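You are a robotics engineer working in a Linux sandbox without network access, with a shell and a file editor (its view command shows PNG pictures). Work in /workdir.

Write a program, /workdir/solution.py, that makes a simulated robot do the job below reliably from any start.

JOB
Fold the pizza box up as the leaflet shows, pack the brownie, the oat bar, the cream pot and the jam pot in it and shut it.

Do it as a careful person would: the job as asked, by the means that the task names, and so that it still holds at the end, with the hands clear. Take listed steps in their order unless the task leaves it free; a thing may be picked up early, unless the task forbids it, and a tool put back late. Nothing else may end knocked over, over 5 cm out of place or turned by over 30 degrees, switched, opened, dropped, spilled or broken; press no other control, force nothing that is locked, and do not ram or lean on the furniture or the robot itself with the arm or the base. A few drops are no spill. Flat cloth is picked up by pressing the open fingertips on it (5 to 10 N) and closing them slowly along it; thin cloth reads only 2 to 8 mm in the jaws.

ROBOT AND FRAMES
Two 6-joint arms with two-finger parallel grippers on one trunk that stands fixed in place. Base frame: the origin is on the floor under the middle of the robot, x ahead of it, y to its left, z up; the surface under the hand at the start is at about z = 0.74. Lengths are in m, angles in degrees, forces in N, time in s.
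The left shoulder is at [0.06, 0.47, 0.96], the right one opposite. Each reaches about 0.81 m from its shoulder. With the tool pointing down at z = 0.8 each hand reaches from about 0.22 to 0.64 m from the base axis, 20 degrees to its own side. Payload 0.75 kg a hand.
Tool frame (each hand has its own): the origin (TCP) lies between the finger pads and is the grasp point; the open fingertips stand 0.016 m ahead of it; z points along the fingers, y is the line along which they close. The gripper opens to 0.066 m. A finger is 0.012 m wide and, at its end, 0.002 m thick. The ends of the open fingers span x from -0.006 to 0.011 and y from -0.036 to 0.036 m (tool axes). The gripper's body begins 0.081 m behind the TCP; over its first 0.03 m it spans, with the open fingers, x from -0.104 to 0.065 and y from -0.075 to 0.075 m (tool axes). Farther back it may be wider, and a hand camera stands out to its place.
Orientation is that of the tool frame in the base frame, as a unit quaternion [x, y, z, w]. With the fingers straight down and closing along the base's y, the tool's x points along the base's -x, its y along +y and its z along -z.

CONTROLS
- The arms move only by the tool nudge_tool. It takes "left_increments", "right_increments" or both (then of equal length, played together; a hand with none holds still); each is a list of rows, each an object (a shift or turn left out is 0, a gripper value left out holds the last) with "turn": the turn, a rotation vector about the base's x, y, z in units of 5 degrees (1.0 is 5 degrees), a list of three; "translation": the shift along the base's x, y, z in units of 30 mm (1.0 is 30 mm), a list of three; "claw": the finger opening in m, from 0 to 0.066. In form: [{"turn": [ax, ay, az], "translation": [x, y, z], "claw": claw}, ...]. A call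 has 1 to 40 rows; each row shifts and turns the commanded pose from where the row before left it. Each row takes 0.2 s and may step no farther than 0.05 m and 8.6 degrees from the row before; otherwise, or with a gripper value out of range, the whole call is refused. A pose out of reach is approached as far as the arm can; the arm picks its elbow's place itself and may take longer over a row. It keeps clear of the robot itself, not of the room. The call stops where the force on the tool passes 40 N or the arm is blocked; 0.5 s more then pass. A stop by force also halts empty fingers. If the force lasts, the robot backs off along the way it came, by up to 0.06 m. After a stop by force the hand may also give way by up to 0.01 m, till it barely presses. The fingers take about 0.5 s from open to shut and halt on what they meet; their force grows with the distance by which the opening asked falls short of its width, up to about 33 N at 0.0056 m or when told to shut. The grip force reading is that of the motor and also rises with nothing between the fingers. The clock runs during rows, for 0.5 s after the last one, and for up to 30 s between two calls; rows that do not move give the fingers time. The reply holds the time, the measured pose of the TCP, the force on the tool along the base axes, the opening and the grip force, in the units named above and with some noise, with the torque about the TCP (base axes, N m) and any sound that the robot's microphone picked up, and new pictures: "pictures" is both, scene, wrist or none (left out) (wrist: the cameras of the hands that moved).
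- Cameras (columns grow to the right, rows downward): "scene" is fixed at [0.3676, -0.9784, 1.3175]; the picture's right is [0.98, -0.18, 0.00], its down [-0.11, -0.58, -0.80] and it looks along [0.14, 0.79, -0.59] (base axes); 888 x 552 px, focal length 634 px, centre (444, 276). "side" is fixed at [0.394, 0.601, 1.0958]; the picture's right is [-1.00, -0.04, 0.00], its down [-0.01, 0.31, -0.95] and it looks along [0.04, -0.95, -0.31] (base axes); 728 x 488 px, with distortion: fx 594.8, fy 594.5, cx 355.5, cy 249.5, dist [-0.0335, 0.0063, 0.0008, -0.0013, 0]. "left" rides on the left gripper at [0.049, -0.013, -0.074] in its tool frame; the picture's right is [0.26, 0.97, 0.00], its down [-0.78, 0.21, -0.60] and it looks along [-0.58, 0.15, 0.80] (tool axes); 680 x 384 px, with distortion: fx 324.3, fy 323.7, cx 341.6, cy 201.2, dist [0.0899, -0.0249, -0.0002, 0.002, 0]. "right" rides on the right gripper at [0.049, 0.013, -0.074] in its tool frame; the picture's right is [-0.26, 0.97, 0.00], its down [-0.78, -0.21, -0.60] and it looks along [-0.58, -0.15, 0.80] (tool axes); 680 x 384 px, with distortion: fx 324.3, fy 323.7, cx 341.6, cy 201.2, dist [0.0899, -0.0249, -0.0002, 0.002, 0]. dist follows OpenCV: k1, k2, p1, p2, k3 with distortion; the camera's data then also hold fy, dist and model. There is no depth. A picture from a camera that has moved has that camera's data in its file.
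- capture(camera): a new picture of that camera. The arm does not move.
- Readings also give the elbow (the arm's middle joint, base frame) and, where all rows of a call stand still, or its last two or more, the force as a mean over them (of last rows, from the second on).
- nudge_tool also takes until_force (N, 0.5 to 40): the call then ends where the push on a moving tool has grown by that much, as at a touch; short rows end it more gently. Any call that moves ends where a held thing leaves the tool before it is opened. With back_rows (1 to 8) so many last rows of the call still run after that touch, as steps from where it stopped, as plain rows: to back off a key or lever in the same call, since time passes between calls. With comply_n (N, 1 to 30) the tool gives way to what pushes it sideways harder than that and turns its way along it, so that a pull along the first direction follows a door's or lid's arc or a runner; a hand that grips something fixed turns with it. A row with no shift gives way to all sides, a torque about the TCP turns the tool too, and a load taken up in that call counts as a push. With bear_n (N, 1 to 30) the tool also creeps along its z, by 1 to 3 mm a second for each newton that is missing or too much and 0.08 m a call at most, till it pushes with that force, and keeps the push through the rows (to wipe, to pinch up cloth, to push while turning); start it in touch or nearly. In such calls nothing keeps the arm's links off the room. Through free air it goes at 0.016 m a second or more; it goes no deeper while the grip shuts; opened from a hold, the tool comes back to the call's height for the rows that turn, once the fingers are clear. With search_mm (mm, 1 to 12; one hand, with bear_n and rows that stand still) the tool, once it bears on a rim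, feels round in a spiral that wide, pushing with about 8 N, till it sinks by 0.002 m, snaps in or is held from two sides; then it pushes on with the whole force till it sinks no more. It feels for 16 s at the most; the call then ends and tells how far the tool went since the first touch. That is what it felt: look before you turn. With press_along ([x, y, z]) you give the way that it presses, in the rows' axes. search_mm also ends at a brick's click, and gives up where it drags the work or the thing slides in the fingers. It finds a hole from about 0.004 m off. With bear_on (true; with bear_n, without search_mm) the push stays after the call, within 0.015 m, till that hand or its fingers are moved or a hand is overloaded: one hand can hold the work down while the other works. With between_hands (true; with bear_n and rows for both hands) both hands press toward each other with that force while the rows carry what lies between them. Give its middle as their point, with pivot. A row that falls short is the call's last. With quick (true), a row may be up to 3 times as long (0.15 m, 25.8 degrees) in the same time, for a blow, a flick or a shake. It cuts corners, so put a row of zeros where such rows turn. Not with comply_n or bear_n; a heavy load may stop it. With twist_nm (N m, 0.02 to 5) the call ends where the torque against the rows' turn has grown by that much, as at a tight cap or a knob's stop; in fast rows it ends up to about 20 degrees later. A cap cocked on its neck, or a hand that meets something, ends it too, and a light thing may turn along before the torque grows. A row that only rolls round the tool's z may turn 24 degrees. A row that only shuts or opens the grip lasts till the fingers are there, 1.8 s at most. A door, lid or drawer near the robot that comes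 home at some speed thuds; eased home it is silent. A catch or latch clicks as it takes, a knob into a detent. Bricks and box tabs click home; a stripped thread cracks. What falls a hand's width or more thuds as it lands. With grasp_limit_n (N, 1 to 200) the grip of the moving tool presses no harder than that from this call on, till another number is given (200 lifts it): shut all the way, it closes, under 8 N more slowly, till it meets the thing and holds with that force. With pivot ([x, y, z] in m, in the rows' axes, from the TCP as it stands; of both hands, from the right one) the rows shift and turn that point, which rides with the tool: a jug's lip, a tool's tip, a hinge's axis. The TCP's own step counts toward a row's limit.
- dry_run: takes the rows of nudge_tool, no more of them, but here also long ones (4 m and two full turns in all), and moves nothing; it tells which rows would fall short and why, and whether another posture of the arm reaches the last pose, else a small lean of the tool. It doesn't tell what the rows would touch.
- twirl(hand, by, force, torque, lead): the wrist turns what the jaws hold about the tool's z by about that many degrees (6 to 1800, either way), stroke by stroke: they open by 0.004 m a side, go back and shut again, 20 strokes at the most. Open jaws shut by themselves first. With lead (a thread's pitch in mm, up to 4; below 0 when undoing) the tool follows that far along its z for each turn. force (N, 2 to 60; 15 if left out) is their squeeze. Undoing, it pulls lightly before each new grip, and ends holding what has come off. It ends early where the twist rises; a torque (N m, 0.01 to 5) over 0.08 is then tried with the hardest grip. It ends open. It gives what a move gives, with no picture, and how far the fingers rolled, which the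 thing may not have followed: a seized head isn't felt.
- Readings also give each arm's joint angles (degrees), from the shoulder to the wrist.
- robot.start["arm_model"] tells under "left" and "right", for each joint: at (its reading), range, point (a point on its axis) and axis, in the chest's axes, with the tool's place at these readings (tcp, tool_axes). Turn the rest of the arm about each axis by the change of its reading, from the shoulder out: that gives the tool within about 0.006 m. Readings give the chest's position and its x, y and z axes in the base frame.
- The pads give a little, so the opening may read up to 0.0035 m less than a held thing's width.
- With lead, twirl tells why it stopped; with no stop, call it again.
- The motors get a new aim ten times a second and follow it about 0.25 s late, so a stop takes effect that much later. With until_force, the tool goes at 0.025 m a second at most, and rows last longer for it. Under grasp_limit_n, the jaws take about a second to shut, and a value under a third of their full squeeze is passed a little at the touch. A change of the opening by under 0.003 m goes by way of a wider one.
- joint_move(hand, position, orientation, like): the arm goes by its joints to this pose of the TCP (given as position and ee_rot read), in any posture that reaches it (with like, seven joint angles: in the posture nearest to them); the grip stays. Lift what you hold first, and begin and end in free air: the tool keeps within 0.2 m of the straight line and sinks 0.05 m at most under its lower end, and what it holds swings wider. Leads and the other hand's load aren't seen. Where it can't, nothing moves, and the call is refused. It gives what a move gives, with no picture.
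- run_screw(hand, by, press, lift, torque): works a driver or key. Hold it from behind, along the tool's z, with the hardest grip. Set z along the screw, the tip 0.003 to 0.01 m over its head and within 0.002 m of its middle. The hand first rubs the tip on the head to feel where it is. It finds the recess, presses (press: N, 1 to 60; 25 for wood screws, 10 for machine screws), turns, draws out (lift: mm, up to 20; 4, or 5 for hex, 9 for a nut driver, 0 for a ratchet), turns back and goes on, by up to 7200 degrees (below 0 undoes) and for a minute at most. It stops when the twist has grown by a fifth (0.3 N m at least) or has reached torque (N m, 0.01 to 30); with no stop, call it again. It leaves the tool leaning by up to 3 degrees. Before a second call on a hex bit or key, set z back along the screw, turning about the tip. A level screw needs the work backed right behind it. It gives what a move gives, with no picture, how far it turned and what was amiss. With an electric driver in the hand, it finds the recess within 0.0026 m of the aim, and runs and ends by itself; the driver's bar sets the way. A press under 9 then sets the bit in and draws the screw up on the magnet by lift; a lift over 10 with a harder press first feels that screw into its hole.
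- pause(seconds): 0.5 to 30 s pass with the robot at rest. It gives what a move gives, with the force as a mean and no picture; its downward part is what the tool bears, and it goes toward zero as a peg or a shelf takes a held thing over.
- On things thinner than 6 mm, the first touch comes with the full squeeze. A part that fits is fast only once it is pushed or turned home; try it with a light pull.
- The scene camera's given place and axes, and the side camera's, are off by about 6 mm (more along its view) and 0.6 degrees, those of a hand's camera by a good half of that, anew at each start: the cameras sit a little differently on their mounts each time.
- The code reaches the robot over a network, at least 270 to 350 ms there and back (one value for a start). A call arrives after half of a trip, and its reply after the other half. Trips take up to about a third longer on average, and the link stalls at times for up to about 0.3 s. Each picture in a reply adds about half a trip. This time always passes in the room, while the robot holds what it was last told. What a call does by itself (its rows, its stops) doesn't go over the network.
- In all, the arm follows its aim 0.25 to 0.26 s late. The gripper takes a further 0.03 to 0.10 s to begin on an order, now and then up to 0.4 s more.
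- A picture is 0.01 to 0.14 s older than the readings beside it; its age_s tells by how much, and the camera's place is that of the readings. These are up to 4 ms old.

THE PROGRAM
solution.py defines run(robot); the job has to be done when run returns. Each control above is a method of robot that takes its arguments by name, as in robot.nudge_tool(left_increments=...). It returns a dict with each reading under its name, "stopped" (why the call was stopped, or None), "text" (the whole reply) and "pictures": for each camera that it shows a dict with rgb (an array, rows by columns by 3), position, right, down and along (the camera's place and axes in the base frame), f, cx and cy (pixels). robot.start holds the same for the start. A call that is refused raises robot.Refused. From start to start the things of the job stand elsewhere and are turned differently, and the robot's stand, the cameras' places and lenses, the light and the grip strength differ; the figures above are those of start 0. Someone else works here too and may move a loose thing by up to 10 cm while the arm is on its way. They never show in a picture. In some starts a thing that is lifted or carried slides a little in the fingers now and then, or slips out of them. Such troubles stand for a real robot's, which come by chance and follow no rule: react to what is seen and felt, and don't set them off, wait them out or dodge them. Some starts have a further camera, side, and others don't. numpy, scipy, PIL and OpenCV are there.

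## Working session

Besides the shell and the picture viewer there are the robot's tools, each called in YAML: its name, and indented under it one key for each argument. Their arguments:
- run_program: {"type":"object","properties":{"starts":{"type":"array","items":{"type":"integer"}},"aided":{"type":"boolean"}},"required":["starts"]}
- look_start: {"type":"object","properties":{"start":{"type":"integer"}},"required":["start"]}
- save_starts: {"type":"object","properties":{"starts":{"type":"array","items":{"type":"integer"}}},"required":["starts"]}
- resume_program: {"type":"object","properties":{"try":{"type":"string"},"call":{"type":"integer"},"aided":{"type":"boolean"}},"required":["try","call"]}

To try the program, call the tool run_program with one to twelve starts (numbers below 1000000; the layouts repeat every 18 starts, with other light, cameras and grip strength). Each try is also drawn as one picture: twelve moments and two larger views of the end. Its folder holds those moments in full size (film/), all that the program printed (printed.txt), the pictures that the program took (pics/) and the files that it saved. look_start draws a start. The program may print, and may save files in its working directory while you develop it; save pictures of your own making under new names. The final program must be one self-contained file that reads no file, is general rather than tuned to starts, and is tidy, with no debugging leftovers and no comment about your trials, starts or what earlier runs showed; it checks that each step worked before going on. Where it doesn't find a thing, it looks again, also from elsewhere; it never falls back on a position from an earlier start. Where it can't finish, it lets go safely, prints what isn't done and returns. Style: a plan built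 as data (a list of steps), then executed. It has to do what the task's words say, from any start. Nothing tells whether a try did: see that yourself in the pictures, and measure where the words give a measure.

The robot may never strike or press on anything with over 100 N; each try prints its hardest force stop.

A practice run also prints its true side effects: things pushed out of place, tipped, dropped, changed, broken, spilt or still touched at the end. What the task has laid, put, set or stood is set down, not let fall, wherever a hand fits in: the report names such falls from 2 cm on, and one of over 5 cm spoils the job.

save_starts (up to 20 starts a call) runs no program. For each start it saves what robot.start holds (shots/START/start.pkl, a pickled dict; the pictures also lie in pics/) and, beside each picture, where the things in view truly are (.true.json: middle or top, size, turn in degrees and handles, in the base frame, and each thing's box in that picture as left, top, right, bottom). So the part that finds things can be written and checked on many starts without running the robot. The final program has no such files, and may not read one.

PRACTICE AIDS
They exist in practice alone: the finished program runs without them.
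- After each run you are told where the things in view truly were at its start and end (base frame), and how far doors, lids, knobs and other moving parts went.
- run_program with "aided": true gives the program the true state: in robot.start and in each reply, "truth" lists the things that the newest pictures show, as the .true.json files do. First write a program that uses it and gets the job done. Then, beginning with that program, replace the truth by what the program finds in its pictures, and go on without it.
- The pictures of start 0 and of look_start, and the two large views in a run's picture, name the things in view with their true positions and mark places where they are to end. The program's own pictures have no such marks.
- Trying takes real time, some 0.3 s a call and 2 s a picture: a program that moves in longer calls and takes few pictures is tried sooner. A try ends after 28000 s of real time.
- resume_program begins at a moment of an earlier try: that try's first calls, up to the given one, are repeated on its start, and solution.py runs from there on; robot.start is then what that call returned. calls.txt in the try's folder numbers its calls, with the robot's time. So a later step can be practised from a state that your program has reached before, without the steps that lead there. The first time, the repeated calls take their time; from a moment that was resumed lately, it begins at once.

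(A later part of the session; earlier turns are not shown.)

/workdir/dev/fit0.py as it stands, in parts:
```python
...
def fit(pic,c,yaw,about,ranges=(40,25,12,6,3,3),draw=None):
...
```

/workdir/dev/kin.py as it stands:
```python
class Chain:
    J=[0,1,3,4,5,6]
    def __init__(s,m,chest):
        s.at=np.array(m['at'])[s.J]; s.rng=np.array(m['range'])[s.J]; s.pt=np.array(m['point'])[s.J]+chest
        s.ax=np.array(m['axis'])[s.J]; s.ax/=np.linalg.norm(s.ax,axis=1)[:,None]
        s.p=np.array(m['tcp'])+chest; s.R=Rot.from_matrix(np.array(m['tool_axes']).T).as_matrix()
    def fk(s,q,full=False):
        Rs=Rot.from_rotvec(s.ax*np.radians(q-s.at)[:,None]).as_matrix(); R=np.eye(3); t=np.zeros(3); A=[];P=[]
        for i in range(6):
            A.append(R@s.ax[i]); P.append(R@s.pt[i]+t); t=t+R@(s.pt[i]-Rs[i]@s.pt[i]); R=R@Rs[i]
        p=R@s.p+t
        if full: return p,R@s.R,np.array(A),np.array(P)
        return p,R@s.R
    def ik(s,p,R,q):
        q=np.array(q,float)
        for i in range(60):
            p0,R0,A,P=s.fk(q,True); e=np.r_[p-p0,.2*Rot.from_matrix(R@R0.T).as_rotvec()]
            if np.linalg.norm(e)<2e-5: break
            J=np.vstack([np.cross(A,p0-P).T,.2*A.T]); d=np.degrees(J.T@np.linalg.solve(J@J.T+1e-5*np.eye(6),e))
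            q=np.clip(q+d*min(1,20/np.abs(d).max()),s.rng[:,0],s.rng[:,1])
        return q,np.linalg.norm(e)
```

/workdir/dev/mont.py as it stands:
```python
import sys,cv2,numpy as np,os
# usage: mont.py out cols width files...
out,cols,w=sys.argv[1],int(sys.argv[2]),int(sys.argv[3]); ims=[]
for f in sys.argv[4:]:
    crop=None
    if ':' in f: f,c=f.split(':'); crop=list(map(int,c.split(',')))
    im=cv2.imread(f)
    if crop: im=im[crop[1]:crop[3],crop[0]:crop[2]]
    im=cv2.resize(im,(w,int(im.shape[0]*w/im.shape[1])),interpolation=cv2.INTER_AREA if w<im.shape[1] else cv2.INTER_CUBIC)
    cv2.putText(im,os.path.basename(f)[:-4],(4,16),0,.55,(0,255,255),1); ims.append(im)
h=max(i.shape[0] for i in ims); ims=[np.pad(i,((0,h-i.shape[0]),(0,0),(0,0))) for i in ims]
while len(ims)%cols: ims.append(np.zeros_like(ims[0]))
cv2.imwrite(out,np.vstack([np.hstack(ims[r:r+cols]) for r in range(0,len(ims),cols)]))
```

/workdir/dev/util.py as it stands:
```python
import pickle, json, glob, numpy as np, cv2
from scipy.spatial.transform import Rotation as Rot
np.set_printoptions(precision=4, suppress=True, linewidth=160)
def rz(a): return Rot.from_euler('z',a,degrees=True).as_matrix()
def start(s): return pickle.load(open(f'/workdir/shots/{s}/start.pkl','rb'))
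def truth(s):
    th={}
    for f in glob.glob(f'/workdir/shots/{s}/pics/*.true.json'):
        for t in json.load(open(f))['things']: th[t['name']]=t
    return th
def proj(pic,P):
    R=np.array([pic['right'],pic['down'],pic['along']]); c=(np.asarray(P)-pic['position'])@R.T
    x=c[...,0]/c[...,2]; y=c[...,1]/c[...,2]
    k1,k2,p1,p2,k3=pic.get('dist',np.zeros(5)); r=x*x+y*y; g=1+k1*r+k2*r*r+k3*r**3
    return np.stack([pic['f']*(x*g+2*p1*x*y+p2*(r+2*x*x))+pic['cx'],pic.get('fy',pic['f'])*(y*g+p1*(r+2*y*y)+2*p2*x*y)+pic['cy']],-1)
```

```bash
cd /workdir/dev; cat > an14b.py <<'EOF'
import numpy as np
import matplotlib
EOF
python an14b.py 2>&1 | tail -1; python - <<'EOF'
import numpy as np
np.set_printoptions(precision=1, suppress=True, linewidth=200)
D=np.load('/workdir/dev/lag0.npy')
for d in D: print(d[:6].round(0),d[6:12],d[12:18].round(2),d[24:27])
EOF
```

```text
ModuleNotFoundError: No module named 'matplotlib'
[ -18.   22.  109.    6.   48. -135.] [ -8.1   6.8  -4.1   1.2  -1.6 -26. ] [ 0.1 -0.5 -0.2  0.1  2.7  0.5] [-5.6  2.   2.3]
[-18.   6. 122.   2.  60. -59.] [-0.4 -2.4  1.6  0.3  2.1 10.6] [-0.6  1.  -1.   0.9  1.8 -1.4] [ 6.  -2.5 -2.2]
[  6.  26. 102.   0.  64. -67.] [ 3.   3.4 -4.1 -0.4  1.4 -1.9] [-0.9 -0.6  0.1  1.1  1.5 -0.6] [-7.2  0.   1.5]
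[ 31.  18. 112.   1.  34. -55.] [ 3.9 -0.1  0.3 -1.7 -4.5  3.2] [-1.   1.1 -0.7  2.6  2.4 -3.1] [ 6.7  5.  -3.1]
[  3.   5. 121.  -2.  53. -63.] [-4.9 -0.8 -0.1 -1.1  3.  -1.5] [-0.1  0.9 -0.8  1.6  1.8 -1. ] [ 5.9  0.1 -3.1]
[ -7.  -4. 145.  63.  46.  -2.] [ 0.9 -3.5  7.1 12.6 -5.4  7.3] [-0.2 -0.6 -0.1 -1.5  0.5  1.7] [ 6.2 -1.5 -2.9]
[ -14.   31.   96.   -0.   62. -109.] [ -0.4   1.3  -1.1  -6.7  -6.3 -18.2] [-0.1  0.1 -0.9  0.7  3.  -0.2] [-6.9  1.7  2.1]
[47. 43. 72. -2. 78. 19.] [  6.8   8.  -15.1   0.7   9.1  16.3] [-0.3 -1.6  2.1  0.1 -1.  -0.4] [-6.  -5.6  0. ]
[  8.  13. 113.  23.  67.  30.] [-7.2 -3.1  3.5  3.3  0.4  0.6] [ 0.2  0.4  0.1 -0.3 -0.2  0.3] [ 6.4  0.8 -2.3]
[ 17.  29.  89.   0.  61. 154.] [ 1.2  4.5 -6.7 -4.2  4.  18.7] [ 0.2 -0.3 -0.2 -0.9  1.8  0.5] [-7.4 -2.7  0.2]
[ 11.   1. 129.  -1.  52.  53.] [ -1.2  -4.4   5.2  -0.4  -0.6 -15.1] [ 0.3 -0.3 -0.1 -0.4  0.7  0.7] [ 6.2  1.3 -1. ]
[  0.  -3. 139.  -1.  45.   7.] [-1.9 -0.5  1.3  0.1 -1.1 -7.3] [-0.4 -0.6 -0.2  0.7  1.3 -1. ] [ 5.   1.3 -1.4]
[ 48.  52.  47.  -5.  75. 137.] [  3.3  14.5 -27.2  -1.2  12.6  15. ] [ 0.2  0.7 -1.1 -1.1  1.6 -0.1] [ -8.4 -10.3  -0.4]
[ 39.  50.  48. -10.  99. -42.] [  0.2  -3.6   6.7  -5.2  -2.7 -25.4] [-0.6  3.  -1.9  1.3  1.6 -0.1] [11.7 10.3 -1.4]
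[ 23.  22. 103.  -1.  52.  86.] [-1.4 -3.3  6.8 -2.  -7.3 21. ] [ 0.5  1.4 -0.5 -0.9  0.9  0.7] [ 7.3  3.7 -2.5]
[ 58.  50.  62. -22.  91.  22.] [  4.6   4.6  -7.1  -3.5   4.5 -11.7] [-0.4 -1.1  1.3  0.5 -0.7 -0.3] [-6.2 -9.   1. ]
[ 48.  49.  61. -13.  77.  41.] [-1.4 -0.1  0.2  1.3 -2.5  2.8] [-0.1 -0.4  0.9  0.  -0.1 -0.5] [-4.8 -5.5  0.4]
[ -24.    9.  122.    4.   49. -122.] [-13.6   2.2  -4.7   2.    5.7 -27.5] [ 0.4 -0.2 -0.9 -0.   2.6  0.9] [-5.8  2.4  0.1]
[ 47.  31.  81. -14.  79. -22.] [  6.1   9.5 -16.4  -0.2  10.5   7.7] [-0.8 -0.7  0.   1.3  0.4 -1.5] [-5.7 -6.2  0.1]
[ 24.  21.  97.  -1.  56. 129.] [-2.  -1.8  3.3 -1.6 -5.5 25.2] [ 0.7  2.1 -1.5 -1.1  1.9  1.1] [ 9.3  4.3 -1.2]
[ 38.  38.  73.  -3.  78. -26.] [  2.9   2.1  -2.9  -2.7   1.6 -21.8] [-0.7  0.3 -0.9  1.1  1.1 -0.2] [-4.2 -3.1  0.9]
[30. 45. 65. 29. 73. 53.] [-0.6 -1.3  3.5  4.2 -5.6 11.4] [ 0.3  1.9 -0.8 -1.   0.3  0.9] [ 9.2  6.3 -2.3]
[ 57.  41.  78. -32.  79.   8.] [ 4.4 -2.7  8.3 -9.5 -4.7 -4.7] [-0.6  2.1 -1.3  1.1  0.5 -1.1] [ 5.8  9.5 -2.8]
[ -15.   24.  104.    1.   51. -129.] [-10.3   5.8  -9.4   3.8   8.5 -20.6] [ 0.6 -0.2 -0.8  0.   2.6  0.7] [-7.   1.   0.6]
[-16.   8. 120.  13.  63. -23.] [-0.7 -3.4  3.6  2.9 -0.  14.9] [ 0.2  1.3 -1.   0.7  1.  -0.2] [ 6.8 -1.3 -1.8]
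[ 45.  12. 122.   5.  30.   5.] [ 7.8  4.  -4.5 -5.6 -2.6  6.6] [-0.7 -0.7  0.1  1.5  0.8 -1.4] [-4.5 -4.2  0.7]
[-22.  19. 116.   8.  56. -90.] [-7.6  4.8 -7.1 -4.3  5.1 -8.3] [ 0.3 -0.7 -0.3  1.1  1.9  0.4] [-5.2  2.5  0.2]
[ 18.  29. 102.  44.  67. -38.] [ 5.1  2.8 -4.   6.2 -0.   6.8] [-0.3 -0.7  0.3  0.1  0.7  0.3] [-5.4 -2.3  2.8]
[ 32.  23. 102.  -9.  68.  60.] [ 1.9  2.1 -2.5 -6.4  5.8 12.7] [ 0.1 -0.8 -0.1 -0.   0.1 -0.2] [-6.2 -4.1  0.7]
[42. 39. 80.  8. 63. 30.] [ 1.1  3.1 -4.3  2.8  0.1 -4.8] [-0.1 -0.7  0.6 -0.3  0.1  0.8] [-6.  -6.3  1.7]
[33. 52. 42. 29. 95. 73.] [-1.2  2.3 -6.   3.4  3.5  7.8] [ 0.4  1.2 -2.7 -1.   1.4  1.1] [-12.2  -7.4  -2. ]
[-21.  22. 115.  17.  58. -57.] [-11.2   1.8   0.6  -1.2  -1.5 -20.6] [ 0.1 -0.5 -0.8  1.1  1.7  0.2] [ 0.1 -0.6  4. ]
[ 39.  18. 117.  16.  27.   0.] [ 8.2  2.8 -5.4 -7.8 -2.1 14.5] [-0.7 -0.6  0.4  1.2  0.6 -1.3] [-5.6 -3.9  1.6]
[ 25.  36.  85.  -9.  66. 141.] [-3.7  4.5 -7.8  2.8  8.  14.4] [ 0.7  0.3 -1.1 -1.1  1.9  0.7] [-7.1 -4.7  1. ]
[-11.  10. 114.  20.  73.  32.] [ -5.9  -0.7  -0.3   1.3   6.9 -14.7] [ 0.7  0.7 -0.2 -0.4 -0.2  1.6] [ 5.1 -1.1 -2.5]
[ 49.  48.  60.  -5.  68. 127.] [  5.4  12.3 -20.8  -4.7  10.4  10.5] [ 0.2 -0.2 -0.1 -0.7  1.2  0.5] [-7.  -8.3  0. ]
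```

```bash
cd /workdir/dev; cat > an14b.py <<'EOF'
from util import *
exec(open('kin.py').read())
np.set_printoptions(precision=2, suppress=True, linewidth=200)
J=[0,1,3,4,5,6]
for s in (0,7,13):
    log=pickle.load(open(f'/workdir/runs/014_start{s}/log.pkl','rb')); st=log[-1][1]
    ch=Chain(st['arm_model']['right'],np.array(st['chest position']))
    D=np.load(f'lag{s}.npy'); TAU=[];G=[]
    for d in D:
        q=d[:6]+d[12:18]; p,R,A,P=ch.fk(q,True)
        TAU.append(np.cross(A,p-P)@d[24:27]+A@d[27:30])
        g=lambda x:np.cross(A,x-P)@[0,0,-9.81]
        # gravity features: mass at the wrist, first moments along tool axes, mass at the elbow
        G.append(np.array([g(P[4]),g(p)-g(p-R[:,2]),g(p+R[:,0])-g(p),g(p+R[:,1])-g(p),g(P[2])*(np.arange(6)<2)]))
    TAU=np.array(TAU);G=np.array(G); np.savez(f'tau{s}.npz',TAU=TAU,G=G)
    print('start',s)
    for j in range(6):
        e=D[:,12+j]; X=np.c_[TAU[:,j],np.ones(len(e))]
        c=np.linalg.lstsq(X,e,rcond=None)[0]; X2=np.c_[X,G[:,:,j]]; c2=np.linalg.lstsq(X2,e,rcond=1e-3)[0]
        print(j,'tau std',TAU[:,j].std().round(2),c,'res',(e-X@c).std().round(2),'|',c2,(e-X2@c2).std().round(2))
    if s==0:
        for d,t in zip(D,TAU): print(d[6:12].round(1),t,d[12:18])
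EOF
python an14b.py
```

```text
start 0
0 tau std 0.5 [-0.26 -0.07] res 0.46 | [-0.26 -0.07  0.    0.    0.    0.    0.  ] 0.46
1 tau std 0.57 [-0.49  0.36] res 1.0 | [-1.23 -7.88  3.94  0.21  0.02 -0.01 -4.45] 0.76
2 tau std 2.28 [ 0.13 -0.47] res 0.82 | [ 0.2   1.7  -1.01 -0.04 -0.06  0.03  0.  ] 0.66
3 tau std 0.15 [1.04 0.2 ] res 0.96 | [-0.17  0.09  0.    0.12  0.12 -0.09  0.  ] 0.43
4 tau std 1.57 [0.02 1.11] res 0.97 | [-0.1   1.65  0.    0.14  0.11 -0.09  0.  ] 0.37
5 tau std 0.03 [-3.52 -0.06] res 0.98 | [ 0.86 -0.23  0.    0.   -0.16  0.18  0.  ] 0.87
[ -8.1   6.8  -4.1   1.2  -1.6 -26. ] [0.16 0.07 1.98 0.01 1.34 0.01] [ 0.1  -0.53 -0.22  0.05  2.71  0.51]
[-0.4 -2.4  1.6  0.3  2.1 10.6] [-0.21 -0.15 -2.24 -0.03 -1.58 -0.  ] [-0.55  0.98 -0.96  0.94  1.82 -1.39]
[ 3.   3.4 -4.1 -0.4  1.4 -1.9] [ 0.27  0.27  2.3   0.14  1.34 -0.01] [-0.86 -0.63  0.05  1.14  1.52 -0.63]
[ 3.9 -0.1  0.3 -1.7 -4.5  3.2] [ 0.38  0.46 -2.22  0.08 -1.29 -0.04] [-1.02  1.15 -0.7   2.62  2.35 -3.1 ]
[-4.9 -0.8 -0.1 -1.1  3.  -1.5] [-0.08  0.33 -1.67  0.04 -1.35  0.03] [-0.14  0.9  -0.77  1.65  1.76 -1.  ]
[ 0.9 -3.5  7.1 12.6 -5.4  7.3] [-0.83  0.36 -1.68  0.27 -0.98 -0.06] [-0.17 -0.63 -0.14 -1.53  0.46  1.73]
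[ -0.4   1.3  -1.1  -6.7  -6.3 -18.2] [-0.06  0.37  2.41  0.04  1.67  0.02] [-0.08  0.15 -0.88  0.66  2.99 -0.19]
[  6.8   8.  -15.1   0.7   9.1  16.3] [ 0.23  0.97  2.5   0.07  1.48 -0.02] [-0.32 -1.56  2.1   0.12 -1.01 -0.38]
[-7.2 -3.1  3.5  3.3  0.4  0.6] [-0.49  0.08 -2.01  0.06 -1.53 -0.06] [ 0.22  0.42  0.09 -0.3  -0.21  0.28]
[ 1.2  4.5 -6.7 -4.2  4.  18.7] [-0.18  0.56  2.43 -0.    1.37 -0.01] [ 0.21 -0.29 -0.21 -0.9   1.79  0.46]
[ -1.2  -4.4   5.2  -0.4  -0.6 -15.1] [ 0.08 -0.1  -2.06 -0.05 -1.07 -0.05] [ 0.31 -0.28 -0.1  -0.41  0.66  0.71]
[-1.9 -0.5  1.3  0.1 -1.1 -7.3] [ 0.37  0.04 -1.53  0.14 -0.77 -0.05] [-0.44 -0.58 -0.25  0.67  1.26 -1.02]
[  3.3  14.5 -27.2  -1.2  12.6  15. ] [-0.57  1.54  3.22 -0.06  2.51 -0.02] [ 0.19  0.68 -1.12 -1.07  1.65 -0.05]
[  0.2  -3.6   6.7  -5.2  -2.7 -25.4] [ 0.8  -0.73 -3.17  0.17 -2.88 -0.01] [-0.57  3.03 -1.95  1.32  1.63 -0.15]
[-1.4 -3.3  6.8 -2.  -7.3 21. ] [ 0.24  0.24 -2.25  0.08 -1.42 -0.01] [ 0.51  1.37 -0.53 -0.89  0.86  0.7 ]
[  4.6   4.6  -7.1  -3.5   4.5 -11.7] [-0.66  0.91  2.86  0.33  2.08  0.02] [-0.44 -1.13  1.27  0.49 -0.7  -0.35]
[-1.4 -0.1  0.2  1.3 -2.5  2.8] [-0.44  1.04  2.26  0.03  1.63 -0.01] [-0.08 -0.42  0.89  0.02 -0.1  -0.51]
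[-13.6   2.2  -4.7   2.    5.7 -27.5] [ 0.06  0.44  2.25 -0.11  1.06 -0.04] [ 0.43 -0.19 -0.89 -0.03  2.65  0.95]
[  6.1   9.5 -16.4  -0.2  10.5   7.7] [-0.39  0.46  2.4   0.15  1.54 -0.02] [-0.84 -0.65  0.04  1.33  0.43 -1.5 ]
[-2.  -1.8  3.3 -1.6 -5.5 25.2] [ 0.08 -0.19 -2.99 -0.01 -1.85 -0.01] [ 0.68  2.08 -1.54 -1.13  1.92  1.1 ]
[  2.9   2.1  -2.9  -2.7   1.6 -21.8] [-0.02  0.26  1.5   0.07  1.21  0.01] [-0.67  0.3  -0.9   1.1   1.08 -0.18]
[-0.6 -1.3  3.5  4.2 -5.6 11.4] [-0.44 -0.04 -2.43  0.25 -2.06 -0.05] [ 0.29  1.95 -0.82 -1.03  0.26  0.93]
[ 4.4 -2.7  8.3 -9.5 -4.7 -4.7] [ 1.21 -0.05 -2.74 -0.18 -2.12  0.03] [-0.64  2.12 -1.27  1.05  0.54 -1.09]
[-10.3   5.8  -9.4   3.8   8.5 -20.6] [-0.34  0.63  2.48 -0.15  1.34  0.01] [ 0.55 -0.19 -0.84  0.02  2.58  0.69]
[-0.7 -3.4  3.6  2.9 -0.  14.9] [-0.01  0.04 -2.13  0.13 -1.26 -0.05] [ 0.23  1.28 -1.02  0.65  1.01 -0.2 ]
[ 7.8  4.  -4.5 -5.6 -2.6  6.6] [0.14 0.67 2.48 0.02 1.36 0.02] [-0.74 -0.73  0.13  1.47  0.84 -1.44]
[-7.6  4.8 -7.1 -4.3  5.1 -8.3] [0.27 0.55 2.11 0.   0.97 0.  ] [ 0.26 -0.74 -0.29  1.14  1.93  0.37]
[ 5.1  2.8 -4.   6.2 -0.   6.8] [ 0.69 -0.32  1.6  -0.36  1.42 -0.03] [-0.27 -0.69  0.27  0.11  0.67  0.31]
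[ 1.9  2.1 -2.5 -6.4  5.8 12.7] [-0.31  0.31  2.32  0.13  1.28  0.04] [ 0.1  -0.76 -0.05 -0.04  0.07 -0.22]
[ 1.1  3.1 -4.3  2.8  0.1 -4.8] [-0.1   0.65  2.76 -0.24  1.94 -0.01] [-0.15 -0.66  0.63 -0.31  0.13  0.77]
[-1.2  2.3 -6.   3.4  3.5  7.8] [ 1.48  1.82  3.15 -0.26  2.63  0.05] [ 0.36  1.19 -2.7  -1.01  1.39  1.09]
[-11.2   1.8   0.6  -1.2  -1.5 -20.6] [-0.19 -1.16 -0.57  0.1   0.35  0.04] [ 0.09 -0.5  -0.85  1.07  1.67  0.17]
[ 8.2  2.8 -5.4 -7.8 -2.1 14.5] [ 0.37  0.37  2.44 -0.05  1.38  0.01] [-0.71 -0.59  0.39  1.24  0.59 -1.26]
[-3.7  4.5 -7.8  2.8  8.  14.4] [-0.76  0.57  2.53 -0.18  1.55 -0.04] [ 0.68  0.28 -1.05 -1.05  1.91  0.72]
[ -5.9  -0.7  -0.3   1.3   6.9 -14.7] [-0.44  0.25 -1.51  0.   -1.32  0.01] [ 0.68  0.67 -0.17 -0.38 -0.2   1.58]
[  5.4  12.3 -20.8  -4.7  10.4  10.5] [-0.22  1.39  3.08  0.06  2.08 -0.01] [ 0.16 -0.17 -0.1  -0.72  1.25  0.47]
start 7
0 tau std 0.43 [-0.13 -0.22] res 0.42 | [-0.13 -0.22  0.    0.    0.    0.    0.  ] 0.42
1 tau std 0.86 [-0.13  0.17] res 1.14 | [-0.17 -0.36  0.6  -0.13  0.05 -0.05 -0.92] 1.06
2 tau std 2.26 [ 0.22 -0.15] res 1.07 | [ 0.24 -2.56  0.68  0.08 -0.09  0.13  0.  ] 0.59
3 tau std 0.16 [-0.7   0.47] res 1.07 | [-0.54 -0.    0.    0.19  0.06 -0.15  0.  ] 0.48
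4 tau std 1.51 [-0.15  0.57] res 1.33 | [-0.2   1.48 -0.    0.02  0.1  -0.19  0.  ] 0.49
5 tau std 0.03 [-6.38 -0.28] res 1.01 | [-1.66 -0.56  0.    0.   -0.31  0.17  0.  ] 0.76
start 13
0 tau std 0.55 [-0.07 -0.31] res 0.38 | [-0.07 -0.31  0.    0.    0.    0.    0.  ] 0.38
1 tau std 0.64 [ 0.46 -0.58] res 0.98 | [ 0.37  1.05  0.1   0.04 -0.01 -0.06 -1.02] 0.85
2 tau std 2.15 [0.07 0.51] res 1.05 | [ 0.32  0.19 -0.16 -0.07 -0.08  0.17  0.  ] 0.46
3 tau std 0.16 [-1.11  0.4 ] res 1.43 | [-1.27 -0.5  -0.    0.17  0.04 -0.25  0.  ] 0.77
4 tau std 1.47 [0.15 0.67] res 1.15 | [-0.18  1.41 -0.    0.16  0.09 -0.2   0.  ] 0.41
5 tau std 0.04 [-7.94  0.04] res 1.27 | [-7.09 -0.26  0.    0.   -0.09  0.13  0.  ] 1.23
```

```bash
cd /workdir/dev; cat > an14c.py <<'EOF'
from util import *
exec(open('kin.py').read())
np.set_printoptions(precision=1, suppress=True, linewidth=200)
J=[0,1,3,4,5,6]
for s in (0,):
    log=pickle.load(open(f'/workdir/runs/014_start{s}/log.pkl','rb')); st=log[-1][1]
    pp=np.array(st['right_position']); t0=0
    for tag,rep,cmd,n in log[1:-1]:
        p=np.array(rep['right_position']); R=Rot.from_quat(rep['right_ee_rot']).as_matrix(); pc,Rc=cmd['right']
        dr=Rot.from_matrix(R@Rc.T).as_rotvec(degrees=True)
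        print(n,'dt',round(rep['clock']-t0,1),'move',((pc-pp)*1000).round(0),'dp',(p-pc)*1000,'dr',dr,'tool dr',dr@R,'z',(R[:,2]*10).round(0),'x',(R[:,0]*10).round(0)); pp=pc; t0=rep['clock']
print(log[5][1]['text'])
EOF
python an14c.py
```

```text
2 dt 6.5 move [  47. -366. -192.] dp [-5.9  3.4  4.6] dr [ 0.8  1.8 -0.2] tool dr [-1.3 -1.5  0.4] z [ -0.   1. -10.] x [ 4. -9. -1.]
3 dt 3.0 move [-89.  21.  54.] dp [-1.2  0.5 -0.6] dr [1.5 1.4 0.3] tool dr [-2.   0.2 -0.4] z [ -1.   1. -10.] x [-8. -6.  0.]
4 dt 2.0 move [ 85. 128. -49.] dp [-3.7 -2.4  5.2] dr [ 1.   1.  -0.9] tool dr [-1.3 -0.8  0.7] z [ -2.  -0. -10.] x [-3. -9.  1.]
5 dt 1.9 move [ -6. 185.  20.] dp [-3.6 -4.6 -7.1] dr [-0.3  3.   0.4] tool dr [-3.   0.5  0. ] z [  2.   1. -10.] x [ -1. -10.  -2.]
6 dt 2.0 move [ -39. -216.   33.] dp [-2.7  3.6 -2. ] dr [ 1.2  2.  -0.2] tool dr [-2.3 -0.3  0.1] z [ -0.  -0. -10.] x [-4. -9.  0.]
7 dt 4.2 move [-51.  85.   6.] dp [-1.7 -1.4  1.9] dr [-0.3  0.6 -0. ] tool dr [0.6 0.  0.3] z [ 3.  6. -8.] x [-6.  7.  3.]
8 dt 4.7 move [ 123. -200.  -70.] dp [-4.4  2.7  3.9] dr [ 1.1  2.  -0.3] tool dr [-1.9 -1.3  0.2] z [ -2.   1. -10.] x [  1. -10.  -1.]
9 dt 3.2 move [-71. 450.  13.] dp [-1.5 -4.9  3.7] dr [ 0.5 -0.2  0. ] tool dr [-0.3 -0.4 -0.1] z [ -1.  -2. -10.] x [-9. -5.  2.]
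10 dt 2.8 move [  -7. -227.   60.] dp [-1.   0.2 -3.3] dr [-0.4  0.4  0.1] tool dr [0.5 0.1 0.1] z [-2.  3. -9.] x [-8.  5.  4.]
11 dt 3.7 move [118.  18. -35.] dp [-3.9 -2.4  3.4] dr [-1.1  1.   0.2] tool dr [-0.2 -1.5 -0.2] z [ -0.  -0. -10.] x [ 7.  7. -0.]
12 dt 3.4 move [-160.  -84.   17.] dp [-1.2  0.2  1.9] dr [-0.4  0.2 -0.1] tool dr [ 0.4 -0.1  0.2] z [ -0.  -0. -10.] x [-7.  7.  0.]
13 dt 2.1 move [-31. -53. -18.] dp [-1.5 -0.3  3.5] dr [0.5 0.4 0.1] tool dr [-0.4  0.5 -0.1] z [ -0.   0. -10.] x [-10.   1.   0.]
14 dt 3.3 move [155. 426.   4.] dp [-0.  -2.8 -0.9] dr [-1.6 -0.   0.2] tool dr [ 0.1 -1.6 -0.5] z [  1.  -0. -10.] x [-0. 10. -0.]
15 dt 5.4 move [  10. -132.   25.] dp [ -1.9  -2.1 -17.7] dr [-0.7  2.9 -0.9] tool dr [-2.9  1.1 -0. ] z [-2. -3. -9.] x [-1. -9.  3.]
16 dt 4.7 move [ -23. -130.  -34.] dp [-2.7  0.2 -7.8] dr [-1.3  1.3  0.3] tool dr [ 1.7 -0.6 -0.4] z [  0.  -0. -10.] x [-5.  9. -0.]
17 dt 3.9 move [-75. 196. -15.] dp [ 0.6 -3.   3.2] dr [ 0.7  0.4 -0.1] tool dr [-0.8 -0.1 -0. ] z [ 1. -5. -9.] x [-8. -6.  2.]
18 dt 2.0 move [ 69.  -6. -15.] dp [-1.8 -2.8 -0.2] dr [-0.3  0.4  0.4] tool dr [ 0.2  0.3 -0.5] z [  1.  -2. -10.] x [-10.  -2.  -0.]
19 dt 3.1 move [ -77. -481.   38.] dp [-1.4  3.8  4.7] dr [ 0.8  1.4 -0.3] tool dr [-1.3 -0.9  0.4] z [  0.   1. -10.] x [  1. -10.  -1.]
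20 dt 3.0 move [ 30. 425.  32.] dp [ 0.3 -2.9  4.3] dr [0.9 1.2 0. ] tool dr [-1.3 -0.5 -0.3] z [  0.  -3. -10.] x [-3. -9.  3.]
21 dt 5.6 move [  73. -118.   -2.] dp [-1.2  1.6 -9.2] dr [-1.8  1.8  0.1] tool dr [ 1.3 -2.2 -0.2] z [  1.  -0. -10.] x [ 2. 10.  0.]
22 dt 5.4 move [-25. 108. -26.] dp [ 1.4 -1.3  1.8] dr [ 0.5  1.  -0.9] tool dr [-1.3 -0.1  0.7] z [ -1.  -1. -10.] x [-4. -9.  2.]
23 dt 3.6 move [28. 57. -4.] dp [ -1.5  -1.1 -15.6] dr [-1.7  1.1 -0.1] tool dr [ 1.8 -0.1  0.9] z [-3.  4. -9.] x [-8.  5.  4.]
24 dt 3.8 move [-78. -17.  -8.] dp [  1.   -2.6 -13.2] dr [-1.   1.9 -0.5] tool dr [-1.1  1.7 -0.8] z [ 3. -5. -8.] x [-5. -8.  3.]
25 dt 3.0 move [  60. -436.  -21.] dp [-1.7  4.6  4.9] dr [ 0.4  1.5 -0.1] tool dr [-1.2 -1.   0.1] z [ -0.   0. -10.] x [ 4. -9. -0.]
26 dt 3.9 move [-98.  62.  47.] dp [ 2.3  3.  -2.1] dr [1.  1.  0.2] tool dr [-1.   1.  -0.1] z [ -1.   3. -10.] x [-10.  -0.   1.]
27 dt 2.6 move [-30. 329. -30.] dp [ 0.2 -2.9  3.8] dr [ 0.4  0.6 -0.3] tool dr [-0.6  0.2  0.5] z [  2.   2. -10.] x [-8. -6. -3.]
28 dt 2.8 move [  46. -382.  -21.] dp [-0.3  5.9  6.9] dr [ 1.2  0.5 -0.7] tool dr [-1.  -1.   0.6] z [ -1.   2. -10.] x [-5. -9. -1.]
29 dt 2.6 move [ 25. 343.  27.] dp [-1.2 -1.4  4.9] dr [ 0.3  0.4 -0.2] tool dr [-0.4 -0.   0.3] z [-3.  6. -7.] x [-9. -5. -0.]
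30 dt 2.9 move [ -4. -69.   6.] dp [1.  1.3 5.2] dr [ 0.4 -0.6  0.3] tool dr [-0.6 -0.5 -0.2] z [ -1.  -2. -10.] x [-9.  4. -0.]
31 dt 2.0 move [ 12. 171. -40.] dp [-0.4 -3.3  2.8] dr [-0.3 -0.  -0.8] tool dr [ 0.3 -0.1  0.8] z [ -1.   1. -10.] x [-10.  -1.   1.]
32 dt 2.4 move [57. 29. 92.] dp [2.  1.4 0.5] dr [-1.1 -0.4  0.1] tool dr [ 0.5 -1.   0.2] z [-4.  3. -9.] x [-7.  6.  5.]
33 dt 3.1 move [ -86. -444.  -95.] dp [3.9 3.3 7.5] dr [ 1.1 -0.1 -0.5] tool dr [-0.9 -0.7  0.3] z [-1.  3. -9.] x [-9. -4. -0.]
34 dt 2.6 move [  0. 356.  24.] dp [-0.3 -3.8  2.3] dr [ 0.3  0.5 -0.3] tool dr [-0.4  0.3  0.5] z [ 2.  3. -9.] x [-9. -4. -3.]
35 dt 4.6 move [ 111. -120.  -15.] dp [-0.9  1.4  3.4] dr [-1.5  0.4  0.2] tool dr [-0.2 -1.5 -0.2] z [ -0.  -2. -10.] x [ 4.  9. -2.]
36 dt 2.7 move [-114. -160.   79.] dp [ 0.3  2.4 -3.6] dr [-0.6  1.  -0.6] tool dr [0.8 0.1 1. ] z [-2.  4. -9.] x [-6.  7.  4.]
37 dt 3.0 move [ 61. 408. -73.] dp [-1.4 -3.2  2.2] dr [-1.2  0.1 -0.2] tool dr [ 0.3 -1.1  0.1] z [  1.  -0. -10.] x [-2. 10. -1.]
clock: 15.4
left_position: [0.3291, 0.3292, 1.0231]
left_ee_rot: [-0.003, 1.0, -0.003, -0.007]
left_wrist_force: [2.5, -2.8, -1.4]
left_torque: [0.05, 0.04, 0.0]
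left_gripper_width: 0.0659
left_finger_force: 0.0
left_joint angles: [27.2, -9.5, 0.0, 107.7, 0.6, 82.4, 27.3]
left_elbow: [0.068, 0.4659, 1.2659]
right_position: [0.3872, -0.4567, 0.8721]
right_ee_rot: [-0.549, 0.836, 0.004, -0.01]
right_wrist_force: [5.9, 0.1, -3.1]
right_torque: [0.07, -0.16, -0.03]
right_gripper_width: 0.0659
right_finger_force: 0.0
right_joint angles: [2.5, 6.2, 0.0, 120.7, -0.3, 54.3, -64.0]
right_elbow: [0.1509, -0.466, 1.2521]
right joints allow a turn about the tool's z of: [240.0, -110.0]
chest position: [-0.0, -0.0002, 0.9599]
chest axes: [[1.0, 0.0, 0.0], [0.0, 1.0, 0.0], [0.0, 0.0, 1.0]]
```

```bash
cd /workdir/dev; cat > an14d.py <<'EOF'
from fit0 import *
exec(open('kin.py').read())
np.set_printoptions(precision=1, suppress=True, linewidth=200)
J=[0,1,3,4,5,6]
BOX={0:(.462,-.25,169),7:(.506,-.222,178),13:(.431,-.146,-169)}
import sys
s=int(sys.argv[1])
log=pickle.load(open(f'/workdir/runs/014_start{s}/log.pkl','rb')); st=log[-1][1]
out=[]
for tag,rep,cmd,n in log[1:-1]:
    pic=rep['pictures']['right']; p=np.array(rep['right_position']); R=Rot.from_quat(rep['right_ee_rot']).as_matrix()
    x,k,r,_=fit(pic,BOX[s][:2],BOX[s][2],p,draw=f'/tmp/f{n:02d}.png')
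    print(n,x[:3]*1000,np.degrees(x[3:]),'tool',np.degrees(x[3:])@R,k,round(r,2),pic.get('age_s'))
    out.append((x,k,r))
pickle.dump(out,open(f'pnp{s}.pkl','wb'))
EOF
time python an14d.py 0; python mont.py a.png 6 300 /tmp/f??.png
```

```text
2 [-0.   2.9 -5.6] [ 1.9 -1.  -1.4] tool [ 1.8 -1.3  1.3] 123 0.18 0.034
3 [-5.   5.2 -7.5] [ 1.  -2.6 -1.4] tool [ 0.9 -2.8  1. ] 199 0.15 0.027
4 [ 5.2 -2.5 -6.6] [ 4.7  1.3 -0. ] tool [-2.6 -3.9 -1.1] 43 0.2 0.04
5 [-0.6 -2.7 -2.3] [ 1.1 -0.3 -1.5] tool [ 0.5 -0.9  1.6] 113 0.12 0.024
6 [-2.4  2.  -5. ] [ 1.6 -1.1 -1.1] tool [ 0.4 -1.9  1.1] 172 0.19 0.037
7 [ 0.4  1.3 -3.9] [ 0.1 -1.3 -2.2] tool [-1.8 -1.7  0.9] 111 0.17 0.03
8 [-2.8  3.2 -3.6] [ 1.6 -1.4 -1.4] tool [ 1.6 -1.7  1. ] 163 0.24 0.034
9 [-2.  -3.8 -2. ] [ 1.4  1.1 -0.5] tool [-1.9  0.3  0.1] 100 0.22 0.027
10 [2.9 2.5 1.1] [ 2.2  0.5 -1.4] tool [-2.1  1.4  1. ] 94 0.24 0.05
11 [-2.3  1.1 -3.7] [ 2.  -0.  -0.9] tool [1.5 1.4 0.8] 127 0.2 0.044
12 [-5.1 -1.  -6.2] [ 1.9 -1.  -1. ] tool [-2.1  0.6  1. ] 119 0.24 0.034
13 [-2.9  4.1 -4.4] [ 1.1 -0.8 -1.6] tool [-1.2 -0.7  1.6] 128 0.23 0.037
14 [ 0.5 -1.2 -4.2] [ 1.4  1.1 -0.2] tool [1.  1.4 0.3] 122 0.16 0.037
15 [-2.2 -1.7 -4.5] [ 1.7  0.6 -0.3] tool [-0.8 -1.6 -0.2] 106 0.16 0.041
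16 [-4.   0.4 -3.2] [ 1.5 -0.5 -0.9] tool [-1.1  1.1  1. ] 140 0.21 0.024
17 [-1.9 -5.6 -4.5] [ 1.   1.6 -0.3] tool [-1.8  0.6 -0.4] 154 0.25 0.047
18 [-1.4 -3.8 -4. ] [ 1.3  1.2 -0.2] tool [-1.5  1.  -0. ] 93 0.31 0.031
19 [-1.3  4.3 -4.4] [ 1.3 -1.7 -1.4] tool [ 1.9 -1.2  1.3] 190 0.15 0.044
20 [-2.5 -4.8 -4.8] [ 1.6  0.8 -0.3] tool [-1.3 -1.3  0.1] 122 0.11 0.047
21 [-1.1 -1.6 -3. ] [ 2.   0.3 -0.9] tool [0.7 1.8 1. ] 165 0.16 0.024
22 [-1.8 -1.4 -3.5] [ 1.4  0.5 -0.8] tool [-1.1 -1.1  0.6] 92 0.14 0.047
23 [ 0.5 -0.3 -0.2] [ 1.7 -0.1 -1.2] tool [-1.9  0.7  0.6] 85 0.23 0.051
24 [-1.3 -7.7 -4.2] [ 1.   2.  -0.3] tool [-2.2  0.  -0.4] 121 0.18 0.041
25 [ 0.3  4.2 -5.1] [ 1.1 -0.1 -1.1] tool [ 0.6 -1.   1. ] 102 0.16 0.051
26 [-5.2  4.1 -6.3] [ 0.9 -2.7 -1.3] tool [-1.  -2.9  0.5] 101 0.3 0.054
27 [-0.3 -4.4 -2.3] [ 1.1  0.  -1.5] tool [-0.5 -0.8  1.6] 129 0.13 0.024
28 [-2.7  5.8 -4. ] [ 1.1 -1.8 -1.7] tool [ 1.3 -2.1  1.1] 161 0.18 0.051
29 [-0.6 -0.7 -1.9] [ 1.5 -1.  -2.3] tool [-0.7 -2.8  0.6] 105 0.12 0.031
30 [-3.6 -0.8 -4.7] [ 1.6  0.5 -1.1] tool [-1.3  1.3  0.8] 157 0.23 0.024
31 [-11.1   2.9   9.2] [-4.6 -4.  -3.5] tool [ 4.7 -3.6  3.7] 52 0.21 0.051
32 [ 0.4  1.1 -0.2] [ 1.7  0.5 -0.6] tool [-1.1  1.5 -0. ] 130 0.14 0.031
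33 [ 4.   3.3 -4. ] [ 1.3 -0.4 -1.7] tool [-1.  -1.5  1.3] 122 0.15 0.024
34 [ 1.7 -6.4 -0.3] [ 1.   0.3 -1.2] tool [-0.7 -0.5  1.4] 96 0.11 0.028
35 [-2.5 -2.6 -4.1] [ 2.1  0.5 -0.8] tool [1.4 1.8 0.6] 125 0.2 0.054
36 [-9.3 -0.5 -6.6] [ 2.3 -3.4 -0.6] tool [-4.  -0.2 -1.2] 105 0.28 0.048
37 [ 0.5 -2.1 -3.1] [ 1.3  1.4 -0.5] tool [1.1 1.6 0.6] 102 0.19 0.028
real	0m4.549s
user	0m4.442s
sys	0m0.252s
```

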